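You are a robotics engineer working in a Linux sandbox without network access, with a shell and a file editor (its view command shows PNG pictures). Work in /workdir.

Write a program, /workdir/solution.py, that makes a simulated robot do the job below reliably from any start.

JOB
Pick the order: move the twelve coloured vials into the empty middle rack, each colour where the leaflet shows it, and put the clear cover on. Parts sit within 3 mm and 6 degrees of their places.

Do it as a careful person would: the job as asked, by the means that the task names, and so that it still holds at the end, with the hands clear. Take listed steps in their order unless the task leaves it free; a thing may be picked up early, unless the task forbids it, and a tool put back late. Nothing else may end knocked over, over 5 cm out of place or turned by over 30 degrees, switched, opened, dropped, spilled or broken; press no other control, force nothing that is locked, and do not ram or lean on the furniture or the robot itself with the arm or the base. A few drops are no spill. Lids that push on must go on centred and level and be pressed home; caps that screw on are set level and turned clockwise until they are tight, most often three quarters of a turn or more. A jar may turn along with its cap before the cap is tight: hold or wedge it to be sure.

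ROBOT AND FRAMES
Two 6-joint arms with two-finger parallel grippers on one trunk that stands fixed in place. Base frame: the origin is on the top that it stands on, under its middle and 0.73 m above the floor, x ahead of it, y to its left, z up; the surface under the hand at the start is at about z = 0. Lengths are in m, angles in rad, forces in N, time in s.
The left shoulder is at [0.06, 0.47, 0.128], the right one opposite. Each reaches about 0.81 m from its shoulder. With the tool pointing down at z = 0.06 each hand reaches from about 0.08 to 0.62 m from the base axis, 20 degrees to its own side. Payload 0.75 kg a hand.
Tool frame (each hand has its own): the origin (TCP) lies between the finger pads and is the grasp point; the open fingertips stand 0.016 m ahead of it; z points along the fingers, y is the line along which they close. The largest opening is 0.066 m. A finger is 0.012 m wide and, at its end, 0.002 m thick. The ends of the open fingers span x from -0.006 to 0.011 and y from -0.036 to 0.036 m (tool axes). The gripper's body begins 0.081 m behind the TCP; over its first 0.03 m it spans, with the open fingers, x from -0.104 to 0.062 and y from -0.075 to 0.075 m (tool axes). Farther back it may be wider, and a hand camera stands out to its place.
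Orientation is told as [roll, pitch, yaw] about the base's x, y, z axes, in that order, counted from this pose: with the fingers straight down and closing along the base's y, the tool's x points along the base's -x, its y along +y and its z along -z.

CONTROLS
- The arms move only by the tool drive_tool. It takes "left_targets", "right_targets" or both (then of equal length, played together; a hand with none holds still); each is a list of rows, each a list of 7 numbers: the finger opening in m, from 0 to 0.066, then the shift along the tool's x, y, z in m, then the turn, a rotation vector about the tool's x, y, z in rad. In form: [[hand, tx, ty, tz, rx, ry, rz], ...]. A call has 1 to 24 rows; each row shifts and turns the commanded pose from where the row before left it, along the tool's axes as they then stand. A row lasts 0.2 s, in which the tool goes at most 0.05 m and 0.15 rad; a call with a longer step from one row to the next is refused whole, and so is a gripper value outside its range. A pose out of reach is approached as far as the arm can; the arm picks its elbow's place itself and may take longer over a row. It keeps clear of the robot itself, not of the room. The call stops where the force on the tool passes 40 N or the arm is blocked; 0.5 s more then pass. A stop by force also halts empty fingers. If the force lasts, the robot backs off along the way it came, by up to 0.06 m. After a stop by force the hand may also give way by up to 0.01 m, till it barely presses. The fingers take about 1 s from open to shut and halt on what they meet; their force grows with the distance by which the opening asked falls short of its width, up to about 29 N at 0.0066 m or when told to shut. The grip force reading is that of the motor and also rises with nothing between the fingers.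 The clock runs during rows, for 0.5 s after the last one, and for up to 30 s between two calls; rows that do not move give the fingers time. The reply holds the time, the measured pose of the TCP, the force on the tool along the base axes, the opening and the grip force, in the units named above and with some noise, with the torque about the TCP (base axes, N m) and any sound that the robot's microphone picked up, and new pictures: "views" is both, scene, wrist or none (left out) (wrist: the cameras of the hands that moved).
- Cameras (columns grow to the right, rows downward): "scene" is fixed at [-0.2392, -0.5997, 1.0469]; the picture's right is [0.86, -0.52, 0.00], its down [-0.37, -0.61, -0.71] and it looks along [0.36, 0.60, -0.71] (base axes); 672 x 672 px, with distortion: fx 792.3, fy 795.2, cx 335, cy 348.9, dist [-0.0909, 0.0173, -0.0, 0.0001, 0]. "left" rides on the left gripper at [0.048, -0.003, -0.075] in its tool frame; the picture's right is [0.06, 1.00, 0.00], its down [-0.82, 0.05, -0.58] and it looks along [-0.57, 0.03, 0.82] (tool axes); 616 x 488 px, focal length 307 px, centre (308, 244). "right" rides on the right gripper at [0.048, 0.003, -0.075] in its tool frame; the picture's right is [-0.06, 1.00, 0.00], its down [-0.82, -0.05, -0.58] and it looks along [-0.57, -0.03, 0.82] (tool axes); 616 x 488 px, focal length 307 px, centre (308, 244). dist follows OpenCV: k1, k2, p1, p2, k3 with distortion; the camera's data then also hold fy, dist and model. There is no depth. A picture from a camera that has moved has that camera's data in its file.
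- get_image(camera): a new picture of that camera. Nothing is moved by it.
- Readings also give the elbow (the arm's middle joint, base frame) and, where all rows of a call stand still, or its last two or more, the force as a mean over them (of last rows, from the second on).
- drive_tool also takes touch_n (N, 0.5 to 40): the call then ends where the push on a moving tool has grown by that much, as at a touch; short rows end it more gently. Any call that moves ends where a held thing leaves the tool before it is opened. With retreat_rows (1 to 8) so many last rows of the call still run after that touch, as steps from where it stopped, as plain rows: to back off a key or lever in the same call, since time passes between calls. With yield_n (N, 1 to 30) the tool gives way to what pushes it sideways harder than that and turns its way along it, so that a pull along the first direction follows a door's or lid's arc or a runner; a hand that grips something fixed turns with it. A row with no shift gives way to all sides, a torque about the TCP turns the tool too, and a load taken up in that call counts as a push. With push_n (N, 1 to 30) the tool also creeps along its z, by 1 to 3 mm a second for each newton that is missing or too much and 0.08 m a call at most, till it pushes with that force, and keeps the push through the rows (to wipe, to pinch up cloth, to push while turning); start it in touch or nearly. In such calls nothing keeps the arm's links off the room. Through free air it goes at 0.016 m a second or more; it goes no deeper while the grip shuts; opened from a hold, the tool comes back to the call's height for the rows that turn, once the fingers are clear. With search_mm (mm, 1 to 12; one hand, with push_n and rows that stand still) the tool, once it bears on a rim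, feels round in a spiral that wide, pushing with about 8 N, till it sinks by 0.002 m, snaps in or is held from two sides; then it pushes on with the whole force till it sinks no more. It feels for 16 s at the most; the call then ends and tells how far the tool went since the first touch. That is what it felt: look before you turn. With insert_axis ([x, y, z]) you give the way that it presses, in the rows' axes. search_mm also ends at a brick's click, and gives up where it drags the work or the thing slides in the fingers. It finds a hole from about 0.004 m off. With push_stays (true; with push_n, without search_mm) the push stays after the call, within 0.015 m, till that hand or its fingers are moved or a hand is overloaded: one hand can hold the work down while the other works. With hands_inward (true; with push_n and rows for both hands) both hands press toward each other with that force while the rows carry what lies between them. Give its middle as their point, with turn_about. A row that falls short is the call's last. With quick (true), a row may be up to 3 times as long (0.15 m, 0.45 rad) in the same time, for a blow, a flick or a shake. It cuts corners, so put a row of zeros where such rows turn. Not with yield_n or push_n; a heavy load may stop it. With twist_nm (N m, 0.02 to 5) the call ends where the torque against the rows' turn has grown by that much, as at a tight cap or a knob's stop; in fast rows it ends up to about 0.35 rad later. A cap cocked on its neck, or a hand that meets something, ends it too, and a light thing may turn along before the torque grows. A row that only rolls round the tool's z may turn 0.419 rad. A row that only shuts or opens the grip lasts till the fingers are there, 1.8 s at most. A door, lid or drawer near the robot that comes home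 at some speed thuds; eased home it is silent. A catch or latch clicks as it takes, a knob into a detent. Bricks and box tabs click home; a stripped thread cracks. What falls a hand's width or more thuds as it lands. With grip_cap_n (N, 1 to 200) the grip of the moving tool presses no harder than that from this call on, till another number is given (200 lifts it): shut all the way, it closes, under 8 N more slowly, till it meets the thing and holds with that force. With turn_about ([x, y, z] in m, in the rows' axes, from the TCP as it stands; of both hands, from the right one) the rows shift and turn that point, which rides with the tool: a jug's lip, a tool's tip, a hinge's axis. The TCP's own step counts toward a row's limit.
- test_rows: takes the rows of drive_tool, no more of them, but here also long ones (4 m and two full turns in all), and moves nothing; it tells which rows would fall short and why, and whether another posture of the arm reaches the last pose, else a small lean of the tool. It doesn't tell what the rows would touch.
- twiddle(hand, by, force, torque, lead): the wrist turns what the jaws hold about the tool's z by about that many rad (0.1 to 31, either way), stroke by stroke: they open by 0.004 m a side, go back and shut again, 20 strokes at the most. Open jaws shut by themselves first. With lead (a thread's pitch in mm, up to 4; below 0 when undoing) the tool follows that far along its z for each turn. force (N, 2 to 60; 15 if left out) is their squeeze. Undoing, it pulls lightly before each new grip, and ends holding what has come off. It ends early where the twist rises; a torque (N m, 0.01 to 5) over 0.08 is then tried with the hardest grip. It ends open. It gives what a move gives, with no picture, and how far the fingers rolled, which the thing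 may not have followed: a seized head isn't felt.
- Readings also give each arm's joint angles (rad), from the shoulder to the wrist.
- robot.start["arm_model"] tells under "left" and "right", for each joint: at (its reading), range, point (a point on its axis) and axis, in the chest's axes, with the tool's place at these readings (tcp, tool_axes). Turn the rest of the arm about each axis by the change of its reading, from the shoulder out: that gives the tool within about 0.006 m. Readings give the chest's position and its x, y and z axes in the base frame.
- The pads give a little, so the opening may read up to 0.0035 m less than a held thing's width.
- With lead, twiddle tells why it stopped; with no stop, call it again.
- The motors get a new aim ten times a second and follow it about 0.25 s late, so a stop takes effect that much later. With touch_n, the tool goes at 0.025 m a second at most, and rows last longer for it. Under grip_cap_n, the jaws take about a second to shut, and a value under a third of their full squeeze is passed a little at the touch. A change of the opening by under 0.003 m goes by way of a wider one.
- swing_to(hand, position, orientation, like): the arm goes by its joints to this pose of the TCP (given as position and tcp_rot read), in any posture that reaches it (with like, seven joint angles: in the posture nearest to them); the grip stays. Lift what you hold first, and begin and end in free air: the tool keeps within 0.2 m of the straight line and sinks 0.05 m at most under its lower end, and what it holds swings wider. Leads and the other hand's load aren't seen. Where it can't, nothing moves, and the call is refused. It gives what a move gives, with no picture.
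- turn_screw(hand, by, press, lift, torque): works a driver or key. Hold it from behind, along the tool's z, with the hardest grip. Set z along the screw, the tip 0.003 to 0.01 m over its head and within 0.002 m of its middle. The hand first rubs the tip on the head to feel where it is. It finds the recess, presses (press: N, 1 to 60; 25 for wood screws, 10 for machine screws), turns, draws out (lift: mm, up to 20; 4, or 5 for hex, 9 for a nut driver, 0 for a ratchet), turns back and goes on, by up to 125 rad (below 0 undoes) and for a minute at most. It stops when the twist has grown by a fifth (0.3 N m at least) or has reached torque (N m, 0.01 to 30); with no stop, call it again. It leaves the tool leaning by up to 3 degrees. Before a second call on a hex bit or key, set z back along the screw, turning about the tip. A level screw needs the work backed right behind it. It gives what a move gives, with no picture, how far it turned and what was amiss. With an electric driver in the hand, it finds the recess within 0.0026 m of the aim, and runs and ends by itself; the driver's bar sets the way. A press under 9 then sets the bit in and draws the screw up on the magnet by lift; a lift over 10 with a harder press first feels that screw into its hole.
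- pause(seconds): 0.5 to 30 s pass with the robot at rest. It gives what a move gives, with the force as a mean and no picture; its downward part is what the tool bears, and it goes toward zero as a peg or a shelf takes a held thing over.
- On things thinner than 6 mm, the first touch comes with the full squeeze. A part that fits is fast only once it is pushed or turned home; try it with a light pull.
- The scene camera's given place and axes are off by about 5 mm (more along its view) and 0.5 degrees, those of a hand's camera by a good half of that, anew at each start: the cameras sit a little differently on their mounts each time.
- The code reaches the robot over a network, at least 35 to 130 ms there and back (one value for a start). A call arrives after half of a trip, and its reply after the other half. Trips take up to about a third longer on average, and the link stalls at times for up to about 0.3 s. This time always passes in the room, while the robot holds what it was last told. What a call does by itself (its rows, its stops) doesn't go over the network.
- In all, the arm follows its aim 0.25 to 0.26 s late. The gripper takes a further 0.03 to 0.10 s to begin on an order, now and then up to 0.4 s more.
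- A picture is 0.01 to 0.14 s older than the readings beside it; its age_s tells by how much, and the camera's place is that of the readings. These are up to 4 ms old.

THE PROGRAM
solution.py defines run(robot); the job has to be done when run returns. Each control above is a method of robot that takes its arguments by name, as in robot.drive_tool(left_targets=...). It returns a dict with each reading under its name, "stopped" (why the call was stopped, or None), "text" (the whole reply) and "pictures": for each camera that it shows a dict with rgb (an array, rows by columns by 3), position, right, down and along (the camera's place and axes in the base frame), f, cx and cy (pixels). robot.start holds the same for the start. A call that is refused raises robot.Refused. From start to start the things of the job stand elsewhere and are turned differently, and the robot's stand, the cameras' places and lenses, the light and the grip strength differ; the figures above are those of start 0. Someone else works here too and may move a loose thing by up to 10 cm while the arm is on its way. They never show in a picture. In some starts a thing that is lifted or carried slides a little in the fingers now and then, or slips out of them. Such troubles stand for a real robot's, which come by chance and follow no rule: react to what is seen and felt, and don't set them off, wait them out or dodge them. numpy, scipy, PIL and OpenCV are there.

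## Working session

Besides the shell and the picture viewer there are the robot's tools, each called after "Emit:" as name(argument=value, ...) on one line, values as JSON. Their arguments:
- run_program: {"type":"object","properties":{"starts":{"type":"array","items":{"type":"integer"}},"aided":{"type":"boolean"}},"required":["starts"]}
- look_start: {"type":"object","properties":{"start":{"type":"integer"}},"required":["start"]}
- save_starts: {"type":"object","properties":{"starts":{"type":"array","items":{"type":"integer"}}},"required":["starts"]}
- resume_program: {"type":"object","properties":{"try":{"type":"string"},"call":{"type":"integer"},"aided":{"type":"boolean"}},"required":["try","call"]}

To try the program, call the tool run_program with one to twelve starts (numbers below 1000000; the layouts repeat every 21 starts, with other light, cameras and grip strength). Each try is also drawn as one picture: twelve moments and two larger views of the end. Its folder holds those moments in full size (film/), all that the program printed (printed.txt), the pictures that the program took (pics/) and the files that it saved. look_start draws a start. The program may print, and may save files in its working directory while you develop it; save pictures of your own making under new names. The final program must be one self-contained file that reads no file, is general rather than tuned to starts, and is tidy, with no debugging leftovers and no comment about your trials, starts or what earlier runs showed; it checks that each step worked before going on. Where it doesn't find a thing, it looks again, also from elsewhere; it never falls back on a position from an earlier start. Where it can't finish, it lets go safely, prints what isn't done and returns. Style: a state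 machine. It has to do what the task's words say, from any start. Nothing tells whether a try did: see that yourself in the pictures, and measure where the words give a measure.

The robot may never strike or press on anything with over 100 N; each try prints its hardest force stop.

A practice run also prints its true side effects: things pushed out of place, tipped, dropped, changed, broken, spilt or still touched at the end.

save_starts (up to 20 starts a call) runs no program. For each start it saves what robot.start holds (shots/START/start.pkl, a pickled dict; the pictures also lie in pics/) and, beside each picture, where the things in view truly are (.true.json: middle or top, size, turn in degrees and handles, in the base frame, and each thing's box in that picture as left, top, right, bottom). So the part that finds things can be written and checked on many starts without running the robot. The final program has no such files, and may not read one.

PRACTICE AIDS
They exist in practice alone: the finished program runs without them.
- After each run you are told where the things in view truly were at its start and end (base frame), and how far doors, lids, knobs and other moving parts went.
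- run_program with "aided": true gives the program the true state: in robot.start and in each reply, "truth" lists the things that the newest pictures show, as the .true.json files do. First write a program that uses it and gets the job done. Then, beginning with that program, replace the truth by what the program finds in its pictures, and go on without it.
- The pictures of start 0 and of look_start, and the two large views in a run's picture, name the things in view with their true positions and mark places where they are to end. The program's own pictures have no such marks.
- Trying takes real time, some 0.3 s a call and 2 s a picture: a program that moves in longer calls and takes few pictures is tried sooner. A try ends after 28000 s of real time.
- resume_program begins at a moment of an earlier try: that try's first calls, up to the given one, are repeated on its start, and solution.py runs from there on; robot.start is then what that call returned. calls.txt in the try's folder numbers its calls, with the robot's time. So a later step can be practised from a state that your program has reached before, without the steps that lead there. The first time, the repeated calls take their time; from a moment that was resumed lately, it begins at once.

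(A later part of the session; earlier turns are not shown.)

```bash
cd /workdir && ls && wc -l src/*.py exp/dbg.py && cat src/a_head.py src/b_view.py src/c_arm.py
```

```text
build.py
dev.py
exp
pics
runs
shots
solution.py
src
start0
tmp
tools.py
   74 src/a_head.py
  248 src/b_view.py
  249 src/c_arm.py
   36 src/d_board.py
  139 src/e_room.py
  315 src/f_vials.py
  102 src/g_leaflet.py
   95 src/h_cover.py
  153 src/i_plan.py
  369 src/j_job.py
   92 exp/dbg.py
 1872 total
import itertools
from dataclasses import dataclass
from enum import Enum, auto

import cv2
import numpy as np
from scipy.optimize import linear_sum_assignment
from scipy.spatial.transform import Rotation

# ----------------------------------------------------------------------------------------------
# Sizes (m). The world frame is the picking board's: origin on the table under the middle rack,
# x towards the leaflet, z up.
# ----------------------------------------------------------------------------------------------
UP = np.array([0.0, 0.0, 1.0])
BOARD_HALF, BOARD_TOP = np.array([0.135, 0.310]), 0.008
MAT_HALF = np.array([0.130, 0.305])
LABEL_CENTRE, LABEL_HALF = np.array([-0.0658, 0.0]), np.array([0.0066, 0.0352])
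RACKS = np.array([[0.0, 0.0], [0.06, 0.20], [-0.06, 0.20], [0.06, -0.20]])  # the middle one first
RACK_HALF, RACK_LEDGE = np.array([0.0427, 0.0637]), 0.024
DECK_HALF, RACK_TOP = np.array([0.0387, 0.0598]), 0.033
CLIPS = (((0.0465, 0.0515), (0.0035, 0.0095)), ((0.0305, 0.0675), (0.0095, 0.0035)))  # centre, half size
WELL_GRID = np.array([[x, y] for x in (0.027, 0.0, -0.027) for y in (0.045, 0.015, -0.015, -0.045)])
WELLS = (RACKS[:, None] + WELL_GRID).reshape(-1, 2)  # 0..11: the middle rack, A1 to C4
WELL_HALF, WELL_CHAMFER, WELL_FLOOR = 0.0063, 0.0015, 0.011
VIAL_LENGTH, CAP_LENGTH, CAP_RADIUS, TUBE_RADIUS = 0.048, 0.014, 0.0065, 0.0061


def unit(v):
    return v / (np.linalg.norm(v, axis=-1, keepdims=True) + 1e-12)


def turn(rotvec):
    return Rotation.from_rotvec(rotvec).as_matrix()


def rotvec(matrix):
    return Rotation.from_matrix(matrix).as_rotvec()


def rot_z(angle):
    return turn(np.multiply.outer(angle, UP))


def rot_y(angle):
    return turn(np.multiply.outer(angle, [0.0, 1.0, 0.0]))


@dataclass
class Pose:
    """A rigid placement: position p and axes R (as columns)."""
    p: np.ndarray
    R: np.ndarray

    def __matmul__(self, other):
        return Pose(self.p + self.R @ other.p, self.R @ other.R)

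    def inverse(self):
        return Pose(-self.R.T @ self.p, self.R.T)

    def apply(self, points):
        return np.asarray(points) @ self.R.T + self.p

    def local(self, points):
        return (np.asarray(points) - self.p) @ self.R

    def shifted(self, shift):
        return Pose(self.p + shift, self.R)

    def nudged(self, step):
        """Shifted by step[:3] and turned on the spot by step[3:], both in the outer axes."""
        return Pose(self.p + step[:3], turn(step[3:]) @ self.R)

    def step_to(self, other):
        return np.r_[other.p - self.p, rotvec(other.R @ self.R.T)]


# ----------------------------------------------------------------------------------------------
# Pictures and edges
# ----------------------------------------------------------------------------------------------
def sample(image, uv):
    """The image's values at pixel positions of any shape (..., 2)."""
    flat = np.ascontiguousarray(uv, np.float32).reshape(-1, 2)
    count = len(flat)
    flat = np.concatenate([flat, np.zeros((1024 - count % 1024, 2), np.float32)])
    values = cv2.remap(image, flat.reshape(-1, 1024, 2), None, cv2.INTER_LINEAR,
                       borderMode=cv2.BORDER_REPLICATE)
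    return values.reshape(-1, *image.shape[2:])[:count].reshape(uv.shape[:-1] + image.shape[2:])


class View:
    """A picture, its lens and the camera's pose."""

    def __init__(self, picture):
        self.rgb = np.asarray(picture["rgb"], np.uint8)
        self.focal = np.array([picture["f"], picture.get("fy", picture["f"])], float)
        self.centre = np.array([picture["cx"], picture["cy"]]) - 0.5
        self.radial = np.asarray(picture.get("dist", (0.0, 0.0)), float)[:2]
        axes = np.stack([picture["right"], picture["down"], picture["along"]], axis=1)
        self.pose = Pose(np.array(picture["position"], float), turn(rotvec(axes)))
        self.free = np.ones(self.rgb.shape[:2], np.uint8)  # 0 where the hand hides the scene
        self.located, self.shades = False, None

    def project(self, points, pose=None):
        x = (pose or self.pose).local(points)
        flat = x[..., :2] / np.maximum(x[..., 2:], 1e-3)
        r2 = np.minimum((flat ** 2).sum(-1, keepdims=True), 2.0)
        return flat * (1 + self.radial[0] * r2 + self.radial[1] * r2 ** 2) * self.focal + self.centre

    def ray(self, uv):
        flat = (np.asarray(uv, float) - self.centre) / self.focal
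        r2 = (flat ** 2).sum(-1, keepdims=True)
        flat = flat / (1 + self.radial[0] * r2 + self.radial[1] * r2 ** 2)
        return unit(np.concatenate([flat, np.ones_like(r2)], -1)) @ self.pose.R.T

    def on_level(self, uv, height):
        ray = self.ray(uv)
        return self.pose.p + ray * (height - self.pose.p[2]) / np.minimum(ray[..., 2:], -1e-3)

    def shows(self, uv, margin=3):
        rows, columns = self.free.shape
        inside = (uv >= margin).all(-1) & (uv[..., 0] < columns - margin) & (uv[..., 1] < rows - margin)
        at = np.clip(uv, 0, (columns - 1, rows - 1)).astype(int)
        return inside & (self.free[at[..., 1], at[..., 0]] > 0)

    def faces(self, point):
        """Whether it shows the point from near by and from above."""
        sight = point - self.pose.p
        return self.shows(self.project(point)) and np.linalg.norm(sight) < 0.4 and unit(sight)[2] < -0.5

    def hide(self, points, margin):
        """Marks what lies behind a convex body as hidden."""
        hull = cv2.convexHull(np.clip(self.project(points), -3000, 3000).astype(np.int32))
        cv2.fillConvexPoly(self.free, hull, 0)
        cv2.polylines(self.free, [hull], True, 0, 2 * margin + 1)

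    def pixel_jacobian(self, points):
        """How the points' pixels move as the camera is nudged: (n, 2, 6)."""
        base = self.project(points)
        return np.stack([self.project(points, self.pose.nudged(1e-6 * e)) - base for e in np.eye(6)], -1) / 1e-6


def log_colour(rgb):
    return np.log(np.asarray(rgb, np.float32) + 14.0)


def blueness(rgb):
    log = log_colour(rgb)
    return log[..., 2] - np.maximum(log[..., 1], log[..., 0])


def greenness(rgb):
    return log_colour(rgb) @ np.float32([-0.5, 1.0, -0.5])


def edge_profiles(image, a, b, normal, reach, along=5):
    """Values across each pixel segment a-b, from -reach to reach along its normal."""
    middle = a[:, None] + np.linspace(0.1, 0.9, along)[:, None] * (b - a)[:, None]
    grid = middle[:, None] + np.arange(-reach, reach + 1)[:, None, None] * normal[:, None, None]
    return sample(image, grid).mean(2)


def peak_offsets(strength, sharp):
    """Per row, the best peak of strength: its sub-pixel offset from the middle (by sharp) and height."""
    rows = np.arange(len(strength))
    at = strength[:, 2:-2].argmax(1) + 2
    height = strength[rows, at]
    at += sharp[rows[:, None], at[:, None] + [-1, 0, 1]].argmax(1) - 1
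    left, top, right = (sharp[rows, at + k] for k in (-1, 0, 1))
    fine = np.clip(0.5 * (left - right) / np.minimum(left - 2 * top + right, -1e-6), -0.7, 0.7)
    return at + fine - (strength.shape[1] - 1) / 2, height


def outward_normals(a, b, outside):
    direction = unit(b - a)
    normal = np.stack([-direction[:, 1], direction[:, 0]], 1)
    return normal * np.sign(((outside - a) * normal).sum(1, keepdims=True))


def robust_step(jacobian, offsets, weights, information, pull, scale):
    """Least squares jacobian @ step = offsets that ignores outliers, drawn towards pull by a prior."""
    step = np.zeros(jacobian.shape[1])
    for width in (3 * scale, 2 * scale, scale, scale):
        w = weights / (1 + ((offsets - jacobian @ step) / width) ** 2) ** 2
        gained = jacobian.T * w @ jacobian
        step = np.linalg.solve(gained + information, jacobian.T @ (w * offsets) + information @ pull)
    return step, gained


# ----------------------------------------------------------------------------------------------
# Where a camera is, from the edges of the racks and the board
# ----------------------------------------------------------------------------------------------
OUTLINE, WELL_RIM, MAT_EDGE, LABEL_EDGE = ALL_EDGES = range(4)
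SIDES = ((0, 1), (0, -1), (1, 1), (1, -1))  # axis and sign of a rectangle's sides


def board_edges(eye):
    """Short pieces of the edges seen from eye: both ends, a point outside, and the kind."""
    pieces = []

    def add(centre, axis, sign, out, height, half, count, kind):
        piece = np.zeros((count, 10))
        cuts = np.linspace(-half, half, count + 1) + centre[1 - axis]
        piece[:, [axis, 3 + axis, 6 + axis]] = centre[axis] + sign * np.array([out, out, out + 0.003])
        piece[:, [1 - axis, 4 - axis, 7 - axis]] = np.stack([cuts[:-1], cuts[1:], cuts[:-1]], 1)
        piece[:, [2, 5, 8, 9]] = height, height, height, kind
        pieces.append(piece)

    for axis, sign in SIDES:
        def bearing(centre, out, height):
            return (out - sign * (eye[axis] - centre[axis])) / (eye[2] - height)

        for centre in RACKS:
            out, height, half = max(
                (DECK_HALF[axis], RACK_TOP - 0.0003, DECK_HALF[1 - axis] - 0.003),
                (RACK_HALF[axis], RACK_LEDGE, DECK_HALF[1 - axis] - 0.003),
                (RACK_HALF[axis], BOARD_TOP, RACK_HALF[1 - axis] - 0.024),
                key=lambda edge: bearing(centre, edge[0], edge[1]))
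            add(centre, axis, sign, out, height, half, round(half / 0.005), OUTLINE)
        for centre in WELLS:
            out, height = min((WELL_HALF, RACK_TOP - WELL_CHAMFER), (WELL_HALF + WELL_CHAMFER, RACK_TOP),
                              key=lambda edge: bearing(centre, *edge))
            add(centre, axis, sign, out, height, 0.0055, 1, WELL_RIM)
        add((0, 0), axis, sign, MAT_HALF[axis], BOARD_TOP + 0.0003, MAT_HALF[1 - axis] - 0.008,
            round(MAT_HALF[1 - axis] / 0.01), MAT_EDGE)
        add(LABEL_CENTRE, axis, sign, LABEL_HALF[axis], BOARD_TOP, LABEL_HALF[1 - axis] - 0.001,
            round(LABEL_HALF[1 - axis] / 0.006), LABEL_EDGE)
    pieces = np.concatenate(pieces)
    return pieces[:, 0:3], pieces[:, 3:6], pieces[:, 6:9], pieces[:, 9].astype(int)


def edge_strengths(colours, kind):
    """How much each step along the colour profiles looks like an edge of its kind, and its sharp form."""
    def fall(values, gap):
        padded = np.pad(values, ((0, 0), (gap, gap)), "edge")
        return padded[:, :-2 * gap] - padded[:, 2 * gap:]

    blue, green, light = blueness(colours), greenness(colours), log_colour(colours[..., 2])
    inside, outside = np.roll(blue, 2, axis=1), np.roll(blue, -2, axis=1)
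    warm = log_colour(colours[..., 0]) - light
    plain_blue = colours[..., 2] - colours[..., 1]
    strengths = (fall(blue, 1) / 0.3 * np.clip((inside - 0.15) / 0.2, 0, 1) * np.clip((0.6 - outside) / 0.2, 0, 1),
                 -fall(light, 1) / 0.4 * np.clip((outside - 0.2) / 0.2, 0, 1) * np.clip((inside - 0.25) / 0.2, 0, 1),
                 fall(green, 1) / 0.1 * np.clip((np.roll(green, 2, axis=1) - 0.03) / 0.05, 0, 1),
                 fall(warm, 1) / 0.3 * np.clip((np.roll(warm, 2, axis=1) - 0.15) / 0.2, 0, 1))
    sharps = (fall(plain_blue, 1), -fall(colours[..., 2], 1), fall(colours @ [-0.5, 1.0, -0.5], 1),
              fall(colours[..., 0] - colours[..., 2], 1))
    return np.choose(kind[:, None], strengths), np.choose(kind[:, None], sharps)


def behind_vials(eye, points, vials):
    """Whether the points are hidden from eye by the upright vials at (x, y, top)."""
    hidden = np.zeros(len(points), bool)
    for x, y, top in vials:
        far = (eye[:2] - points[:, :2]) * np.clip((top - points[:, 2:]) / (eye[2] - points[:, 2:]), 0, 1)
        to = np.array([x, y]) - points[:, :2]
        share = np.clip((to * far).sum(1) / ((far ** 2).sum(1) + 1e-12), 0, 1)
        hidden |= np.linalg.norm(to - share[:, None] * far, axis=1) < CAP_RADIUS + 0.001
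    return hidden


def measure_edges(view, image, reach, vials, kinds):
    a3, b3, outside, kind = board_edges(view.pose.p)
    a, b, middle = view.project(a3), view.project(b3), (a3 + b3) / 2
    normal = outward_normals(a, b, view.project(outside))
    use = np.isin(kind, kinds) & (view.pose.local(middle)[:, 2] > 0.03) & (np.linalg.norm(b - a, axis=1) > 4)
    use &= unit(view.pose.p - middle)[:, 2] > 0.35
    for end, side in itertools.product((a, b), (-3, 3)):
        use &= view.shows(end + side * normal, 1)
    use[use] = ~behind_vials(view.pose.p, middle[use], vials)
    colours = edge_profiles(image, a[use], b[use], normal[use], reach + 2)
    strength, sharp = edge_strengths(colours, kind[use])
    jacobian = np.einsum("ni,nij->nj", normal[use], view.pixel_jacobian(middle[use]))
    return strength, sharp, jacobian, kind[use], middle[use]


def locate_camera(view, spread, vials=()):
    """Corrects view.pose, given as off by the covariance spread. Returns the information gained or None."""
    guess, image = view.pose, view.rgb.astype(np.float32)
    information = np.linalg.inv(spread)
    strength, _, jacobian, _, _ = measure_edges(view, image, 2, vials, ALL_EDGES)
    if len(jacobian) < 10:
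        return None
    reach = int(np.clip(3 * np.percentile(np.sqrt(((jacobian @ spread) * jacobian).sum(1)), 80), 6, 70))
    kinds = (OUTLINE, MAT_EDGE, LABEL_EDGE) if reach > 14 else ALL_EDGES
    strength, _, jacobian, _, _ = measure_edges(view, image, reach, vials, kinds)
    view.pose = view.pose.nudged(best_nudge(np.clip(strength, 0, 1), jacobian, spread))
    for reach, scale in ((8, 3.0), (5, 1.5), (3, 0.9), (3, 0.7)):
        strength, sharp, jacobian, kind, middle = measure_edges(view, image, reach, vials, ALL_EDGES)
        near = 1 - 0.5 * np.linspace(-1, 1, strength.shape[1]) ** 2
        offsets, height = peak_offsets(np.minimum(strength, 1 + 0.1 * strength) * near, sharp)
        weights = np.clip(2 * height - 0.5, 0, 1) * np.where(kind == MAT_EDGE, 0.5, 1.5)
        step, gained = robust_step(jacobian, offsets, weights, information, view.pose.step_to(guess), scale)
        view.pose = view.pose.nudged(step)
    agree = (weights > 0.2) & (np.abs(offsets - jacobian @ step) < 1.0)
    view.debug = (middle, kind, offsets - jacobian @ step, weights, agree)
    view.located = bool(agree.sum() >= 10 and agree.mean() > 0.3)
    if not view.located:
        view.pose = guess
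    return gained if view.located else None


def best_nudge(strength, jacobian, spread):
    """The step, likely under spread, that puts most edges on strong places: a random search that narrows."""
    if len(strength) == 0:
        return np.zeros(len(spread))
    rng, root = np.random.default_rng(0), np.linalg.cholesky(spread)
    moves, rows = jacobian @ root, np.arange(len(strength))
    half = strength.shape[1] // 2
    pool, blur = np.zeros((1, len(spread))), max(half / 9, 1.2)
    scatter = np.eye(len(spread))
    while blur > 1:
        wide = cv2.GaussianBlur(cv2.dilate(strength.astype(np.float32), np.ones((1, int(blur) * 2 + 1))), (0, 1), blur / 2)
        wide[:, [0, -1]] = 0.1
        tries = np.repeat(pool, 3000 // len(pool), axis=0)
        tries = np.concatenate([pool, tries + rng.standard_normal(tries.shape) @ scatter.T])
        at = np.clip(np.rint(tries @ moves.T).astype(int) + half, 0, 2 * half)
        score = wide[rows, at].sum(1) - 0.3 * (tries ** 2).sum(1)
        pool = tries[np.argsort(-score)[:30]]
        scatter = np.linalg.cholesky(np.linalg.inv(
            moves.T @ moves / (len(moves) * (0.4 * blur) ** 2) + 4 * np.eye(len(spread))))
        blur *= 0.7
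    return root @ pool[0]


# ----------------------------------------------------------------------------------------------
# An arm: its kinematics, their calibration from the pictures, and its moves
# ----------------------------------------------------------------------------------------------
TOOL_DOWN = np.diag([-1.0, 1.0, -1.0])
UPPER_ARM, FOREARM, HAND, ELBOW_SET = 0.30594, 0.3, 0.1997, 0.1974
JOINT_LOW = np.array([-2.9, -1.0, 0.30, -2.2, 0.30, -2.85])
JOINT_HIGH = np.array([2.9, 1.36, 2.65, 2.2, 2.12, 2.85])
JOINT_SLACK = np.array([0.0025, 0.014, 0.006, 0.0025, 0.0035, 0.003])  # half the dead band that friction makes
DRAG = {-1: 5.5, 1: 8.5}  # the most force (N) that friction feigns on the way down and up
FINGERTIP = np.array([0.0033, 0.0, 0.016])  # the middle between the fingertips, in the tool frame
WIDE_OPEN = 0.066
# Doubt about: the board's place (6), joint zeros (6), joint sag (5), the tool on the wrist (6).
CALIBRATION_DOUBT = np.r_[0.016, 0.016, 0.001, 0.002, 0.002, 0.02, 0.025, 0.015, 0.025, 0.06, 0.03, 0.05,
                          [0.01] * 5, [0.001] * 3, [0.005] * 3]
LOCAL_DOUBT = np.r_[[0.0006] * 3, [0.003] * 3]


class Trouble(Exception):
    """A step did not work; the state machine decides how to go on."""


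def finger_section(depth, opening, side):
    """The four corners of a finger's cross-section at some depth behind its tip (tool frame)."""
    inner, outer = opening / 2 + 0.103 * depth, opening / 2 + 0.002 + 0.428 * depth
    return np.array([[x, side * y, FINGERTIP[2] - depth]
                     for x in (0.0082 + 0.203 * depth, -0.0016 - 0.367 * depth) for y in (inner, outer)])


def forward(q):
    """Position and axes of the tool, and the elbow, relative to the shoulder; q is (..., 6)."""
    upper = rot_z(q[..., 0]) @ rot_y(q[..., 1])
    fore = upper @ rot_y(q[..., 2])
    axes = fore @ rot_z(q[..., 3]) @ rot_y(q[..., 4]) @ rot_z(q[..., 5])
    elbow = upper[..., 2] * UPPER_ARM
    return elbow + fore[..., 2] * FOREARM + axes[..., 2] * HAND, axes, elbow


def backward(position, axes):
    """Joint angles for a tool pose relative to the shoulder; a stretched elbow where it is out of reach."""
    wrist = position - axes[..., 2] * HAND
    waist = np.arctan2(wrist[..., 1], wrist[..., 0])
    elbow = np.arccos(np.clip(((wrist ** 2).sum(-1) - UPPER_ARM ** 2 - FOREARM ** 2) / (2 * UPPER_ARM * FOREARM), -1, 1))
    shoulder = (np.arctan2(np.hypot(wrist[..., 0], wrist[..., 1]), wrist[..., 2])
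                - np.arctan2(FOREARM * np.sin(elbow), UPPER_ARM + FOREARM * np.cos(elbow)))
    m = np.swapaxes(rot_z(waist) @ rot_y(shoulder + elbow), -1, -2) @ axes
    return np.stack([waist, shoulder, elbow, np.arctan2(m[..., 1, 2], m[..., 0, 2]),
                     np.arccos(np.clip(m[..., 2, 2], -1, 1)), np.arctan2(m[..., 2, 1], -m[..., 2, 0])], -1)


def joint_margin(q):
    return np.minimum(q - JOINT_LOW, JOINT_HIGH - q).min(-1)


def joint_errors(calibration, q):
    """How far the joints truly are from their readings: a zero each, and sag under gravity."""
    slope = q[..., 1] + q[..., 2]
    sag = calibration[12:17]
    errors = np.zeros(q.shape) + calibration[6:12]
    errors[..., 1] += sag[0] * np.sin(q[..., 1]) + sag[1] * np.sin(slope)
    errors[..., 2] += sag[2] * np.sin(slope)
    errors[..., 3] += sag[3] * np.sin(slope) * np.sin(q[..., 3]) * np.sin(q[..., 4])
    errors[..., 4] += sag[4] * (np.cos(slope) * np.sin(q[..., 4]) + np.sin(slope) * np.cos(q[..., 3]) * np.cos(q[..., 4]))
    return errors


class Arm:
    def __init__(self, robot, side):
        self.robot, self.side = robot, side
        self.shoulder = np.array(robot.start["chest position"]) + robot.start["arm_model"][side]["point"][1]
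        self.start_from(None)
        self.read(robot.start)
        self.command, self.slack, self.opening = self.q.copy(), np.zeros(6), WIDE_OPEN
        self.mount = self.reading.inverse() @ View(robot.start["pictures"][side]).pose

    def start_from(self, base):
        """Starts the calibration anew, with the robot's base at this pose in the world."""
        self.base = base
        self.calibration, self.doubt = np.zeros(len(CALIBRATION_DOUBT)), np.diag(CALIBRATION_DOUBT ** 2)
        self.local = np.zeros(6)  # what the calibration missed at the last picture

    def read(self, reply):
        self.pictures = dict(reply.get("pictures") or {})
        axes = Rotation.from_euler("xyz", reply[f"{self.side}_tcp_rot"]).as_matrix() @ TOOL_DOWN
        self.reading = Pose(np.array(reply[f"{self.side}_position"], float), axes)
        self.q = backward(self.reading.p - self.shoulder, axes)
        self.width, self.force = reply[f"{self.side}_opening"], reply[f"{self.side}_wrist_force"]

    # -- where the tool truly is --------------------------------------------------------------
    def frames(self, calibration=None):
        """The shoulder in the world, and the tool on the wrist."""
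        x = self.calibration if calibration is None else calibration
        return (Pose(x[:3], turn(x[3:6])) @ self.base @ Pose(self.shoulder, np.eye(3)),
                Pose(x[17:20], turn(x[20:23])))

    def modelled(self, q, calibration=None):
        x = self.calibration if calibration is None else calibration
        shoulder, on_wrist = self.frames(x)
        return shoulder @ Pose(*forward(q + joint_errors(x, q))[:2]) @ on_wrist

    @property
    def tool(self):
        return self.modelled(self.q).nudged(self.local)

    def joints_for(self, position, axes):
        """The readings at which the tool truly has these poses (one or many)."""
        shoulder, on_wrist = self.frames()
        axes = turn(-self.local[3:]) @ axes @ on_wrist.R.T
        true = backward(shoulder.local(position - self.local[:3] - axes @ on_wrist.p), shoulder.R.T @ axes)
        return true - joint_errors(self.calibration, true - joint_errors(self.calibration, true))

    def links(self, q):
        """Tool positions, tool axes and elbows in the world for many readings."""
        shoulder, on_wrist = self.frames()
        position, axes, elbow = forward(q + joint_errors(self.calibration, q))
        return (shoulder.apply(position + axes @ on_wrist.p) + self.local[:3],
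                turn(self.local[3:]) @ shoulder.R @ axes @ on_wrist.R, shoulder.apply(elbow))

    # -- seeing -------------------------------------------------------------------------------
    def picture(self):
        """The hand camera's view, from the last reply if that holds one."""
        picture = self.pictures.pop(self.side, None)
        view = View(picture or self.robot.get_image(camera=self.side)["pictures"][self.side])
        view.q, view.width = self.q, self.width
        return view

    def mask_fingers(self, view):
        view.pose = self.mount
        for side in (-1, 1):
            view.hide(np.concatenate([finger_section(d, view.width, side) for d in (0, 0.078)]), 3)
            view.hide([[x, side * (view.width / 2 + y), z] for y in (0.006, 0.037)
                       for x, z in ((0.024, -0.042), (0.027, -0.05), (0.024, -0.06), (-0.03, -0.066))], 3)

    def locate(self, view, vials):
        """Corrects the view by the board's edges, and the calibration by the view."""
        self.mask_fingers(view)
        tool = self.modelled(view.q)
        jacobian = np.stack([tool.step_to(self.modelled(view.q, self.calibration + 1e-6 * e)) / 1e-6
                             for e in np.eye(len(self.calibration))], 1)
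        spread = jacobian @ self.doubt @ jacobian.T + np.diag(LOCAL_DOUBT ** 2)
        lever = np.eye(6)
        lever[:3, 3:] = np.cross(np.eye(3), tool.R @ self.mount.p).T
        view.pose = tool @ self.mount
        gained = locate_camera(view, lever @ spread @ lever.T, vials)
        self.local = np.zeros(6)
        if gained is None:
            return False
        true = view.pose @ self.mount.inverse()
        left = np.linalg.inv(np.linalg.inv(spread) + lever.T @ gained @ lever / 2)
        gain = self.doubt @ jacobian.T @ np.linalg.inv(spread)
        view.innovation = tool.step_to(true)
        self.calibration = self.calibration + gain @ tool.step_to(true)
        self.doubt = self.doubt - gain @ (spread - left) @ gain.T + np.diag((0.004 * CALIBRATION_DOUBT) ** 2)
        self.local = self.modelled(view.q).step_to(true)
        return True

    def calibrate_mount(self, views):
        """Finds how the camera sits on the hand from the open fingers' edges in some of its pictures."""
        light = np.sort([view.rgb.max(2) for view in views], axis=0)[-2].astype(np.float32)
        view, given, pieces = views[0], self.mount, []
        for side in (-1, 1):
            tip, middle, root = (finger_section(d, self.width, side) for d in (0, 0.03, 0.045))
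            for a, b, out, count in ((tip[0], tip[2], (0, -side, 0), 2), (tip[2], root[2], (0, -side, 0), 10),
                                     (tip[1], middle[1], (1, side, 0), 10)):
                cuts = a + np.linspace(0.12, 0.9, count + 1)[:, None] * (b - a)
                pieces.append(np.stack([cuts[:-1], cuts[1:], cuts[:-1] + 0.002 * np.array(out)], 1))
        pieces = np.concatenate(pieces)
        spread = np.diag(np.r_[[0.003] * 3, [0.004] * 3] ** 2)
        view.pose = given
        for reach, scale in ((50, None), (8, 2.0), (4, 0.8), (4, 0.5)):
            a, b, outside = (view.project(pieces[:, k]) for k in range(3))
            normal = outward_normals(a, b, outside)
            values = edge_profiles(light, a, b, normal, reach)
            before, after = values[:, :-2], values[:, 2:]
            strength = np.log((after + 10) / (before + 10)) * (np.roll(before, 2, axis=1) < 90)
            jacobian = np.einsum("ni,nij->nj", normal, view.pixel_jacobian(pieces[:, :2].mean(1)))
            if scale is None:
                step = best_nudge(np.clip(strength, 0, 1), jacobian, spread)
            else:
                offsets, height = peak_offsets(strength, after - before)
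                step, _ = robust_step(jacobian, offsets, 4.0 * (height > 0.4), np.linalg.inv(spread),
                                      view.pose.step_to(given), scale)
            view.pose = view.pose.nudged(step)
        if ((height > 0.4) & (np.abs(offsets) < 1)).mean() > 0.5:
            self.mount = view.pose

    # -- moving -------------------------------------------------------------------------------
    def follow(self, path, look=False, take_up=True):
        """Drives through the joint readings in path, taking up the joints' slack on the way."""
        rows, start, at, slack = [], self.q, self.q, self.slack
        before = first = self.command
        pose = Pose(*forward(before)[:2])
        for k, q in enumerate(path):
            ahead = path[min(k + 2, len(path) - 1)] - at
            share = take_up * np.clip(np.abs(ahead) / (0.5 * JOINT_SLACK), 0, 1) ** 2
            slack, at = slack + share * (np.sign(ahead) * JOINT_SLACK - slack), q
            aim = first + q - start + slack - self.slack
            whole = pose.step_to(Pose(*forward(aim)[:2]))
            parts = int(max(np.linalg.norm(whole[:3]) / 0.045, np.linalg.norm(whole[3:]) / 0.14)) + 1
            for part in range(1, parts + 1):
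                after = Pose(*forward(before + (aim - before) * part / parts)[:2])
                step, pose = pose.inverse() @ after, after
                rows.append([float(v) for v in (self.opening, *step.p, *rotvec(step.R))])
            before = aim
        rows += [[float(self.opening)] + [0.0] * 6] * look
        for k in range(0, len(rows), 24):
            views = "wrist" if look and k + 24 >= len(rows) else "none"
            reply = self.robot.drive_tool(**{f"{self.side}_targets": rows[k:k + 24]}, views=views)
            self.read(reply)
            if reply["stopped"] or "out of reach" in reply["text"]:
                self.command, self.slack = self.q.copy(), np.zeros(6)
                raise Trouble(f"the {self.side} arm stopped: {reply['stopped'] or 'out of reach'}")
        if np.abs(path - start).max() < 0.1:
            slack = slack + path[-1] - self.q
            moved = self.q - start
            slack = np.where(np.abs(moved) > 0.004, (slack + np.sign(moved) * JOINT_SLACK) / 2, slack)
        self.command, self.slack = before, slack

    def move(self, target, pace=0.012, look=False, take_up=True):
        """Goes to target in a straight line."""
        start = self.tool
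        step = start.step_to(target)
        count = int(max(np.linalg.norm(step[:3]) / pace, np.linalg.norm(step[3:]) / 0.08)) + 1
        shares = np.arange(1, count + 1)[:, None] / count
        path = self.joints_for(start.p + shares * step[:3], turn(shares * step[3:]) @ start.R)
        if joint_margin(path).min() < min(-0.07, joint_margin(self.q)):
            raise Trouble("the arm cannot reach along that line")
        self.follow(path, look, take_up)

    def creep(self, target, point=FINGERTIP, stride=0.003):
        """Goes down or up to target in short steps that each steer a point of the tool back onto its line.
        Stops where it feels more than friction. Returns how far it stayed short."""
        def rest():
            return target.apply(point)[2] - self.tool.apply(point)[2]

        way, strain = 1 if rest() > 0 else -1, 0.0
        for count in range(int(abs(rest()) / stride) + 9):
            if way * rest() < 0.0007 or strain > 4:
                break
            step = way * min(abs(rest()), stride / 2 if strain else stride)
            self.move(target.shifted((step - rest()) * UP), take_up=count == 0 and way > 0)
            excess = -way * self.force[2] - DRAG[way]
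            strain = strain + excess if excess > 0 else 0.0
        return max(way * rest(), 0.0)

    def grip(self, opening, look=False):
        self.opening = opening
        self.follow(self.q[None], look)
```

```bash
cd /workdir && cat src/e_room.py src/i_plan.py
```

```text
# ----------------------------------------------------------------------------------------------
# Room for the hands
# ----------------------------------------------------------------------------------------------
TRAVEL_HEIGHT = 0.074  # the lowest point of a hand and its load on the way


@dataclass
class Solid:
    """A box, or a cylinder about its z axis, to keep away from."""
    pose: Pose
    half: tuple
    is_round: bool = False
    margin: float = 0.002

    @property
    def top(self):
        return self.pose.p[2] + np.abs(self.pose.R[2]) @ self.half

    def distance(self, points):
        local = np.abs(self.pose.local(points))
        if self.is_round:
            local = np.stack([np.hypot(local[..., 0], local[..., 1]), local[..., 2]], -1)
        out = local - self.half[-local.shape[-1]:]
        return np.linalg.norm(np.maximum(out, 0), axis=-1) + np.minimum(out.max(-1), 0)


def upright(centre, half, top, **options):
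    """A solid on the table that reaches up to top."""
    return Solid(Pose(np.r_[centre[:2], top - 0.5], np.eye(3)), (*half, 0.5), **options)


def fixtures(base):
    """The table, the board with its racks, the camera post and the arms' bases."""
    solids = [upright((0, 0), (2.0, 2.0), 0.0, margin=-0.001), upright((0, 0), BOARD_HALF, BOARD_TOP, margin=-0.001),
              upright(base.p, (0.055, 0.055), 0.12, is_round=True, margin=0.01),
              upright(base.apply([-0.03, 0, 0]), (0.06, 0.06), 0.8, is_round=True, margin=0.01)]
    for centre in RACKS:
        solids += [upright(centre, RACK_HALF + 0.007, 0.015, margin=0.0), upright(centre, RACK_HALF, RACK_TOP)]
    return solids + [upright(base.apply([0.06, y, 0]), (0.1, 0.1), 0.09, is_round=True) for y in (-0.47, 0.47)]


def hand_spheres(opening):
    """Spheres (x, y, z, radius) that outline a hand, in the tool frame."""
    spheres = []
    for side in (-1, 1):
        for depth in (0, 0.005, 0.011, 0.018, 0.026, 0.035, 0.046, 0.058):
            corners = finger_section(depth, opening, side)
            for share in np.linspace(0, 1, 3 + int(depth / 0.02)):
                spheres += [[*point, 0.05 * depth] for point in corners[:2] + share * (corners[2:] - corners[:2])]
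        spheres += [[x, side * (opening / 2 + y), z, 0.01] for x in (-0.02, 0, 0.02) for y in (0.015, 0.031)
                    for z in (-0.05, -0.068)]
    spheres += [[x, y, -0.091, 0.014] for x in (-0.03, 0.01, 0.052) for y in np.linspace(-0.065, 0.065, 9)]
    spheres += [[x, y, -0.104, 0.014] for x in (-0.094, -0.07, -0.05) for y in (-0.017, 0, 0.017)]
    spheres += [[0.05, 0, -0.08, 0.014], [-0.08, 0, -0.13, 0.035], [0, 0, -0.14, 0.05], [0, 0, -HAND, 0.045]]
    return np.array(spheres)


def place_spheres(spheres, positions, axes):
    return positions[:, None] + spheres[:, :3] @ np.swapaxes(axes, 1, 2)


def clearance(solids, spheres, positions, axes, enough=0.02):
    """For many tool poses, how much room the spheres have beyond the solids' margins."""
    points, room = place_spheres(spheres, positions, axes), np.full(len(positions), enough)
    for solid in solids:
        near = solid.distance(positions) < 0.3
        which = np.nonzero(near[:, None] & (points[..., 2] - spheres[:, 3] < solid.top + enough))
        np.minimum.at(room, which[0], solid.distance(points[which]) - spheres[which[1], 3] - solid.margin)
    return room


def arm_clearance(arm, solids, spheres, q):
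    """For many joint readings, how much room the hand's spheres have, and the forearm beside tall things."""
    positions, axes, elbows = arm.links(q)
    forearm = elbows + np.linspace(0, 1, 7)[:, None, None] * (positions - axes[..., 2] * HAND - elbows)
    rooms = [solid.distance(forearm).min(0) - 0.04 - solid.margin for solid in solids if solid.top > 0.15]
    return np.min(rooms + [clearance(solids, spheres, positions, axes)], axis=0)


def tool_axes(yaw, tilt):
    """The fingers point down, tilted towards the heading yaw; they close across that heading."""
    return rot_z(yaw) @ rot_y(-np.asarray(tilt)) @ TOOL_DOWN


def raised(pose, spheres):
    """The pose, lifted if need be until the spheres are at travel height."""
    return pose.shifted(max(TRAVEL_HEIGHT - (pose.apply(spheres[:, :3])[:, 2] - spheres[:, 3]).min(), 0) * UP)


def rate_poses(arm, solids, spheres, positions, axes, lift=TRAVEL_HEIGHT):
    """How good tool poses are to come down to, by room and by the joints' ease; -inf where they won't do."""
    rating = np.full(len(positions), -np.inf)
    q = arm.joints_for(positions, axes)
    able = np.flatnonzero(joint_margin(q) > 0)
    if len(able) == 0:
        return rating
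    positions, axes, q = positions[able], axes[able], q[able]
    ease = np.minimum(joint_margin(q), joint_margin(arm.joints_for(positions + lift * UP, axes)))
    room = arm_clearance(arm, solids, spheres, q)
    value = -3 * np.exp(-room / 0.003) - np.exp(-ease / 0.15) - 0.08 * np.abs(q[:, 5]) - 0.15 * np.abs(q[:, 3])
    rating[able] = np.where((room > 0) & (ease > 0), value, -np.inf)
    return rating


def rise_clear(arm, spheres, look=False):
    above = raised(arm.tool, spheres)
    if above.p[2] > arm.tool.p[2] + 0.003:
        arm.move(above, 0.012, look)


def travel(arm, target, solids, spheres, look=False):
    """Goes up to travel height and across, to target or to a pose above it."""
    rise_clear(arm, spheres)
    end = raised(target, spheres)
    goal = arm.joints_for(end.p, end.R)
    shares = np.linspace(0, 1, int(np.abs(goal - arm.q).max() / 0.07) + 3)[1:, None]
    bulge, best = np.sin(np.pi * shares) ** 0.7, (-np.inf, None)
    for swing, arch in itertools.product((0, 0.2, 0.45), (0, 0.05, 0.1, 0.17, 0.25, 0.35, 0.5)):
        path = arm.q + shares * (goal - arm.q) - bulge * [swing * np.sign(arm.q[0] + goal[0]), arch, 0, 0, 0, 0]
        room = arm_clearance(arm, solids, spheres, path)
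        if room.min() > best[0] + 0.0005:
            best = (room.min(), path)
        if room.min() > min(0.009, room[-1] - 0.002):
            break
    if best[0] < -0.002:
        raise Trouble("there is no free way")
    arm.follow(best[1], look)


def viewpoint(arm, point, distance, solids, spheres, heading=0.0):
    """A pose from which the hand's camera sees point, facing that heading if it can; None if there is none."""
    yaws, tilts = (a.ravel() for a in np.meshgrid(np.radians(np.arange(-180, 180, 15)), np.radians(np.arange(-20, 51, 10))))
    axes = tool_axes(yaws, tilts)
    positions = point - axes @ (arm.mount.p + distance * unit(np.array([-0.25, 0.0, 1.0])))
    rating = rate_poses(arm, solids, spheres, positions, axes, 0.0) + np.cos(yaws - heading) - 2 * np.abs(tilts + 0.1)
    best = rating.argmax()
    return Pose(positions[best], axes[best]) if np.isfinite(rating[best]) else None


# ----------------------------------------------------------------------------------------------
# Planning. A hold is the pose of a thing in the tool frame. A vial goes into its well in a hold
# that is nearly in line with the fingers. If it can't be taken so, it is first stood up on a free
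# spot, and before that, if need be, laid down with a heading that lets it be stood up.
# ----------------------------------------------------------------------------------------------
PINCH = np.array([0.0033, 0.0, 0.012])  # where the fingers meet a thing, in the tool frame
RELEASE_GAP = 0.022  # of the fingers, as they let go between other vials
SPINS = rot_z(np.radians(np.arange(0, 360, 15)))
RELEASE_HEIGHT = SEATED + 0.004  # of a cap, as its vial is let go in a well
HANDLE_GRIP = np.array([0.0, 0.0, HANDLE_TOP - 0.008])


def hold_at(point, tilt, pinch=PINCH):
    """The hold in which a point of a thing lies at the pinch, with the fingers tilted against its z."""
    axes = tool_axes(0.0, np.radians(tilt)).T
    return Pose(pinch - axes @ point, axes)


SHALLOW = PINCH + 0.0015 * UP  # keeps the fingertips off what a vial lies on
IN_LINE = [hold_at(np.zeros(3), tilt) for tilt in (0, 10, 20, 30)]
SLANTED = [hold_at(np.zeros(3), tilt, SHALLOW) for tilt in (42, 52, 60, -45, -52)]
ACROSS = [hold_at(-along * UP, sign * tilt, SHALLOW) for along in (0.0, 0.012, 0.022)
          for sign in (1, -1) for tilt in (60, 75, 90, 105, 120)]


@dataclass
class Move:
    """An arm's pose for taking or leaving a thing in a hold, and how good that is."""
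    value: float
    arm: Arm = None
    tool: Pose = None
    hold: Pose = None
    well: int = None


NO_MOVE = Move(-np.inf)


def best_of(moves):
    return max(moves, key=lambda move: move.value, default=NO_MOVE)


def rate_hold(arm, hold, positions, axes, solids, opening):
    """Ratings and tool poses for a thing at many poses in one hold."""
    axes = axes @ hold.R.T
    positions = positions - axes @ hold.p
    return rate_poses(arm, solids, hand_spheres(opening), positions, axes), positions, axes


def best_move(arm, hold, positions, axes, solids, opening, bonus=0.0):
    rating, positions, axes = rate_hold(arm, hold, positions, axes, solids, opening)
    best = (rating + bonus).argmax()
    return Move((rating + bonus)[best], arm, Pose(positions[best], axes[best]), hold)


def pick_move(arm, hold, vial, solids):
    axes = frame_along(vial.axis) @ SPINS
    slope = np.abs(axes[:, 2, 1])
    return best_move(arm, hold, vial.pose.p, axes, solids, Vial.gap, np.where(slope < 0.3, -3 * slope, -np.inf))


def insert_move(arm, hold, well, solids):
    tilt = np.arctan2(-hold.R[0, 2], -hold.R[2, 2])
    way_in = np.r_[WELLS[well], RACK_TOP + 0.012] + np.arange(5)[:, None] * 0.01 * UP
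    if not -0.2 < tilt < 0.66 or hold.local(PINCH)[2] < -0.012 or min(solid.distance(way_in).min() for solid in solids) < 0.008:
        return NO_MOVE
    move = best_move(arm, hold, np.r_[WELLS[well], RELEASE_HEIGHT], SPINS, solids, RELEASE_GAP, -abs(tilt))
    move.well = well
    return move


def free_spots(solids, count=36):
    """Well-spread places on the board, or on the table beside it, with the most room around them."""
    spots = grid(np.arange(-0.24, 0.13, 0.01), np.arange(-0.34, 0.345, 0.01), 0.0).reshape(-1, 3)
    on_board = within(spots, (0, 0), BOARD_HALF - 0.03)
    spots = (spots + BOARD_TOP * on_board[:, None] * UP)[on_board | ~within(spots, (0, 0), BOARD_HALF + 0.035)]
    room = np.min([solid.distance(spots + 0.02 * UP) for solid in solids if solid.top > BOARD_TOP + 0.001], axis=0)
    value, chosen = np.minimum(room, 0.05) + spots[:, 2] - 0.01 * np.hypot(*spots[:, :2].T), []
    for k in np.argsort(-value):
        if room[k] > 0.03 and len(chosen) < count and all(np.linalg.norm(spots[k] - other) > 0.035 for other in chosen):
            chosen.append(spots[k])
    return np.array(chosen).reshape(-1, 3)


class Planner:
    """Plans a vial's way into a well, among solids that don't include it."""

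    def __init__(self, arms, well, solids):
        self.arms, self.well, self.solids = arms, well, solids
        self.spots = free_spots(solids)
        self.where, self.turns = np.repeat(self.spots, len(SPINS), axis=0), np.tile(SPINS, (len(self.spots), 1, 1))
        self.onward = {}  # the value of going on from each resting pose

    def stand_move(self, arm, hold):
        caps = self.where - FOOT
        if "standing" not in self.onward:
            ways = [insert_move(other, way, self.well, self.solids) for other in self.arms for way in IN_LINE]
            values = [way.value + rate_hold(way.arm, way.hold, caps, self.turns, self.solids, Vial.gap)[0]
                      for way in sorted(ways, key=lambda way: -way.value)[:2] if np.isfinite(way.value)]
            best = np.max(values + [np.full(len(caps), -np.inf)], axis=0).reshape(-1, len(SPINS)).max(1)
            self.onward["standing"] = np.repeat(best, len(SPINS))
        return best_move(arm, hold, caps, self.turns, self.solids, Vial.gap, self.onward["standing"] - 2.5)

    def lay_move(self, arm, hold):
        level = self.turns @ frame_along([1.0, 0.0, 0.0])
        caps = self.where + CAP_RADIUS * UP + 0.017 * level[:, :, 2]
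        if arm not in self.onward:
            self.onward[arm] = np.max([rate_hold(arm, way, caps, level @ rot_z(spin), self.solids, Vial.gap)[0] + value
                                       for way in SLANTED[1::3] for value in [self.stand_move(arm, way).value]
                                       for spin in (0.0, np.pi)], axis=0)
        return best_of(best_move(arm, hold, caps, level @ rot_z(spin), self.solids, Vial.gap, self.onward[arm] - 1.5)
                       for spin in (0.0, np.pi))

    def leave_move(self, arm, hold, insert=True):
        """Where a vial in this hold should go."""
        move = insert_move(arm, hold, self.well, self.solids) if insert else NO_MOVE
        if move.value < -3.0 and len(self.spots):
            move = best_of([move, self.stand_move(arm, hold)])
        if move.value < -7.0 and len(self.spots):
            move = best_of([move, self.lay_move(arm, hold)])
        return move

    def take_move(self, vial):
        """The best way to take the vial, with the value of what follows added."""
        best = NO_MOVE
        stages = [(IN_LINE, lambda arm, hold: insert_move(arm, hold, self.well, self.solids), -4.5),
                  (IN_LINE + SLANTED, self.stand_move, -8.5), (ACROSS, self.lay_move, -np.inf)]
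        for holds, leave, enough in stages[:3 if len(self.spots) else 1]:
            picks = [pick_move(arm, hold, vial, self.solids) for arm in self.arms for hold in holds]
            for pick in sorted(picks, key=lambda pick: -pick.value)[:8]:
                if pick.value > best.value:
                    pick.value += leave(pick.arm, pick.hold).value
                    best = best_of([best, pick])
            if best.value > enough:
                break
        return best


def seat_move(arm, hold, solids):
    return best_move(arm, hold, RACK_LEDGE * UP, rot_z(np.array([0, np.pi])), solids, Cover.gap)


def cover_move(arms, cover, solids):
    """The best way to take the cover by its handle so that it can be put on the rack."""
    moves = []
    for arm, tilt in itertools.product(arms, (0, 10, 20, 30, 40, -10, -20, -30)):
        hold = hold_at(HANDLE_GRIP, tilt) @ Pose(np.zeros(3), rot_z(np.pi / 2))
        pick = best_move(arm, hold, cover.pose.p, cover.pose.R @ rot_z(np.array([0, np.pi])), solids, Cover.gap, -abs(tilt) / 60)
        pick.value += seat_move(arm, hold, solids).value
        moves.append(pick)
    return best_of(moves)
```

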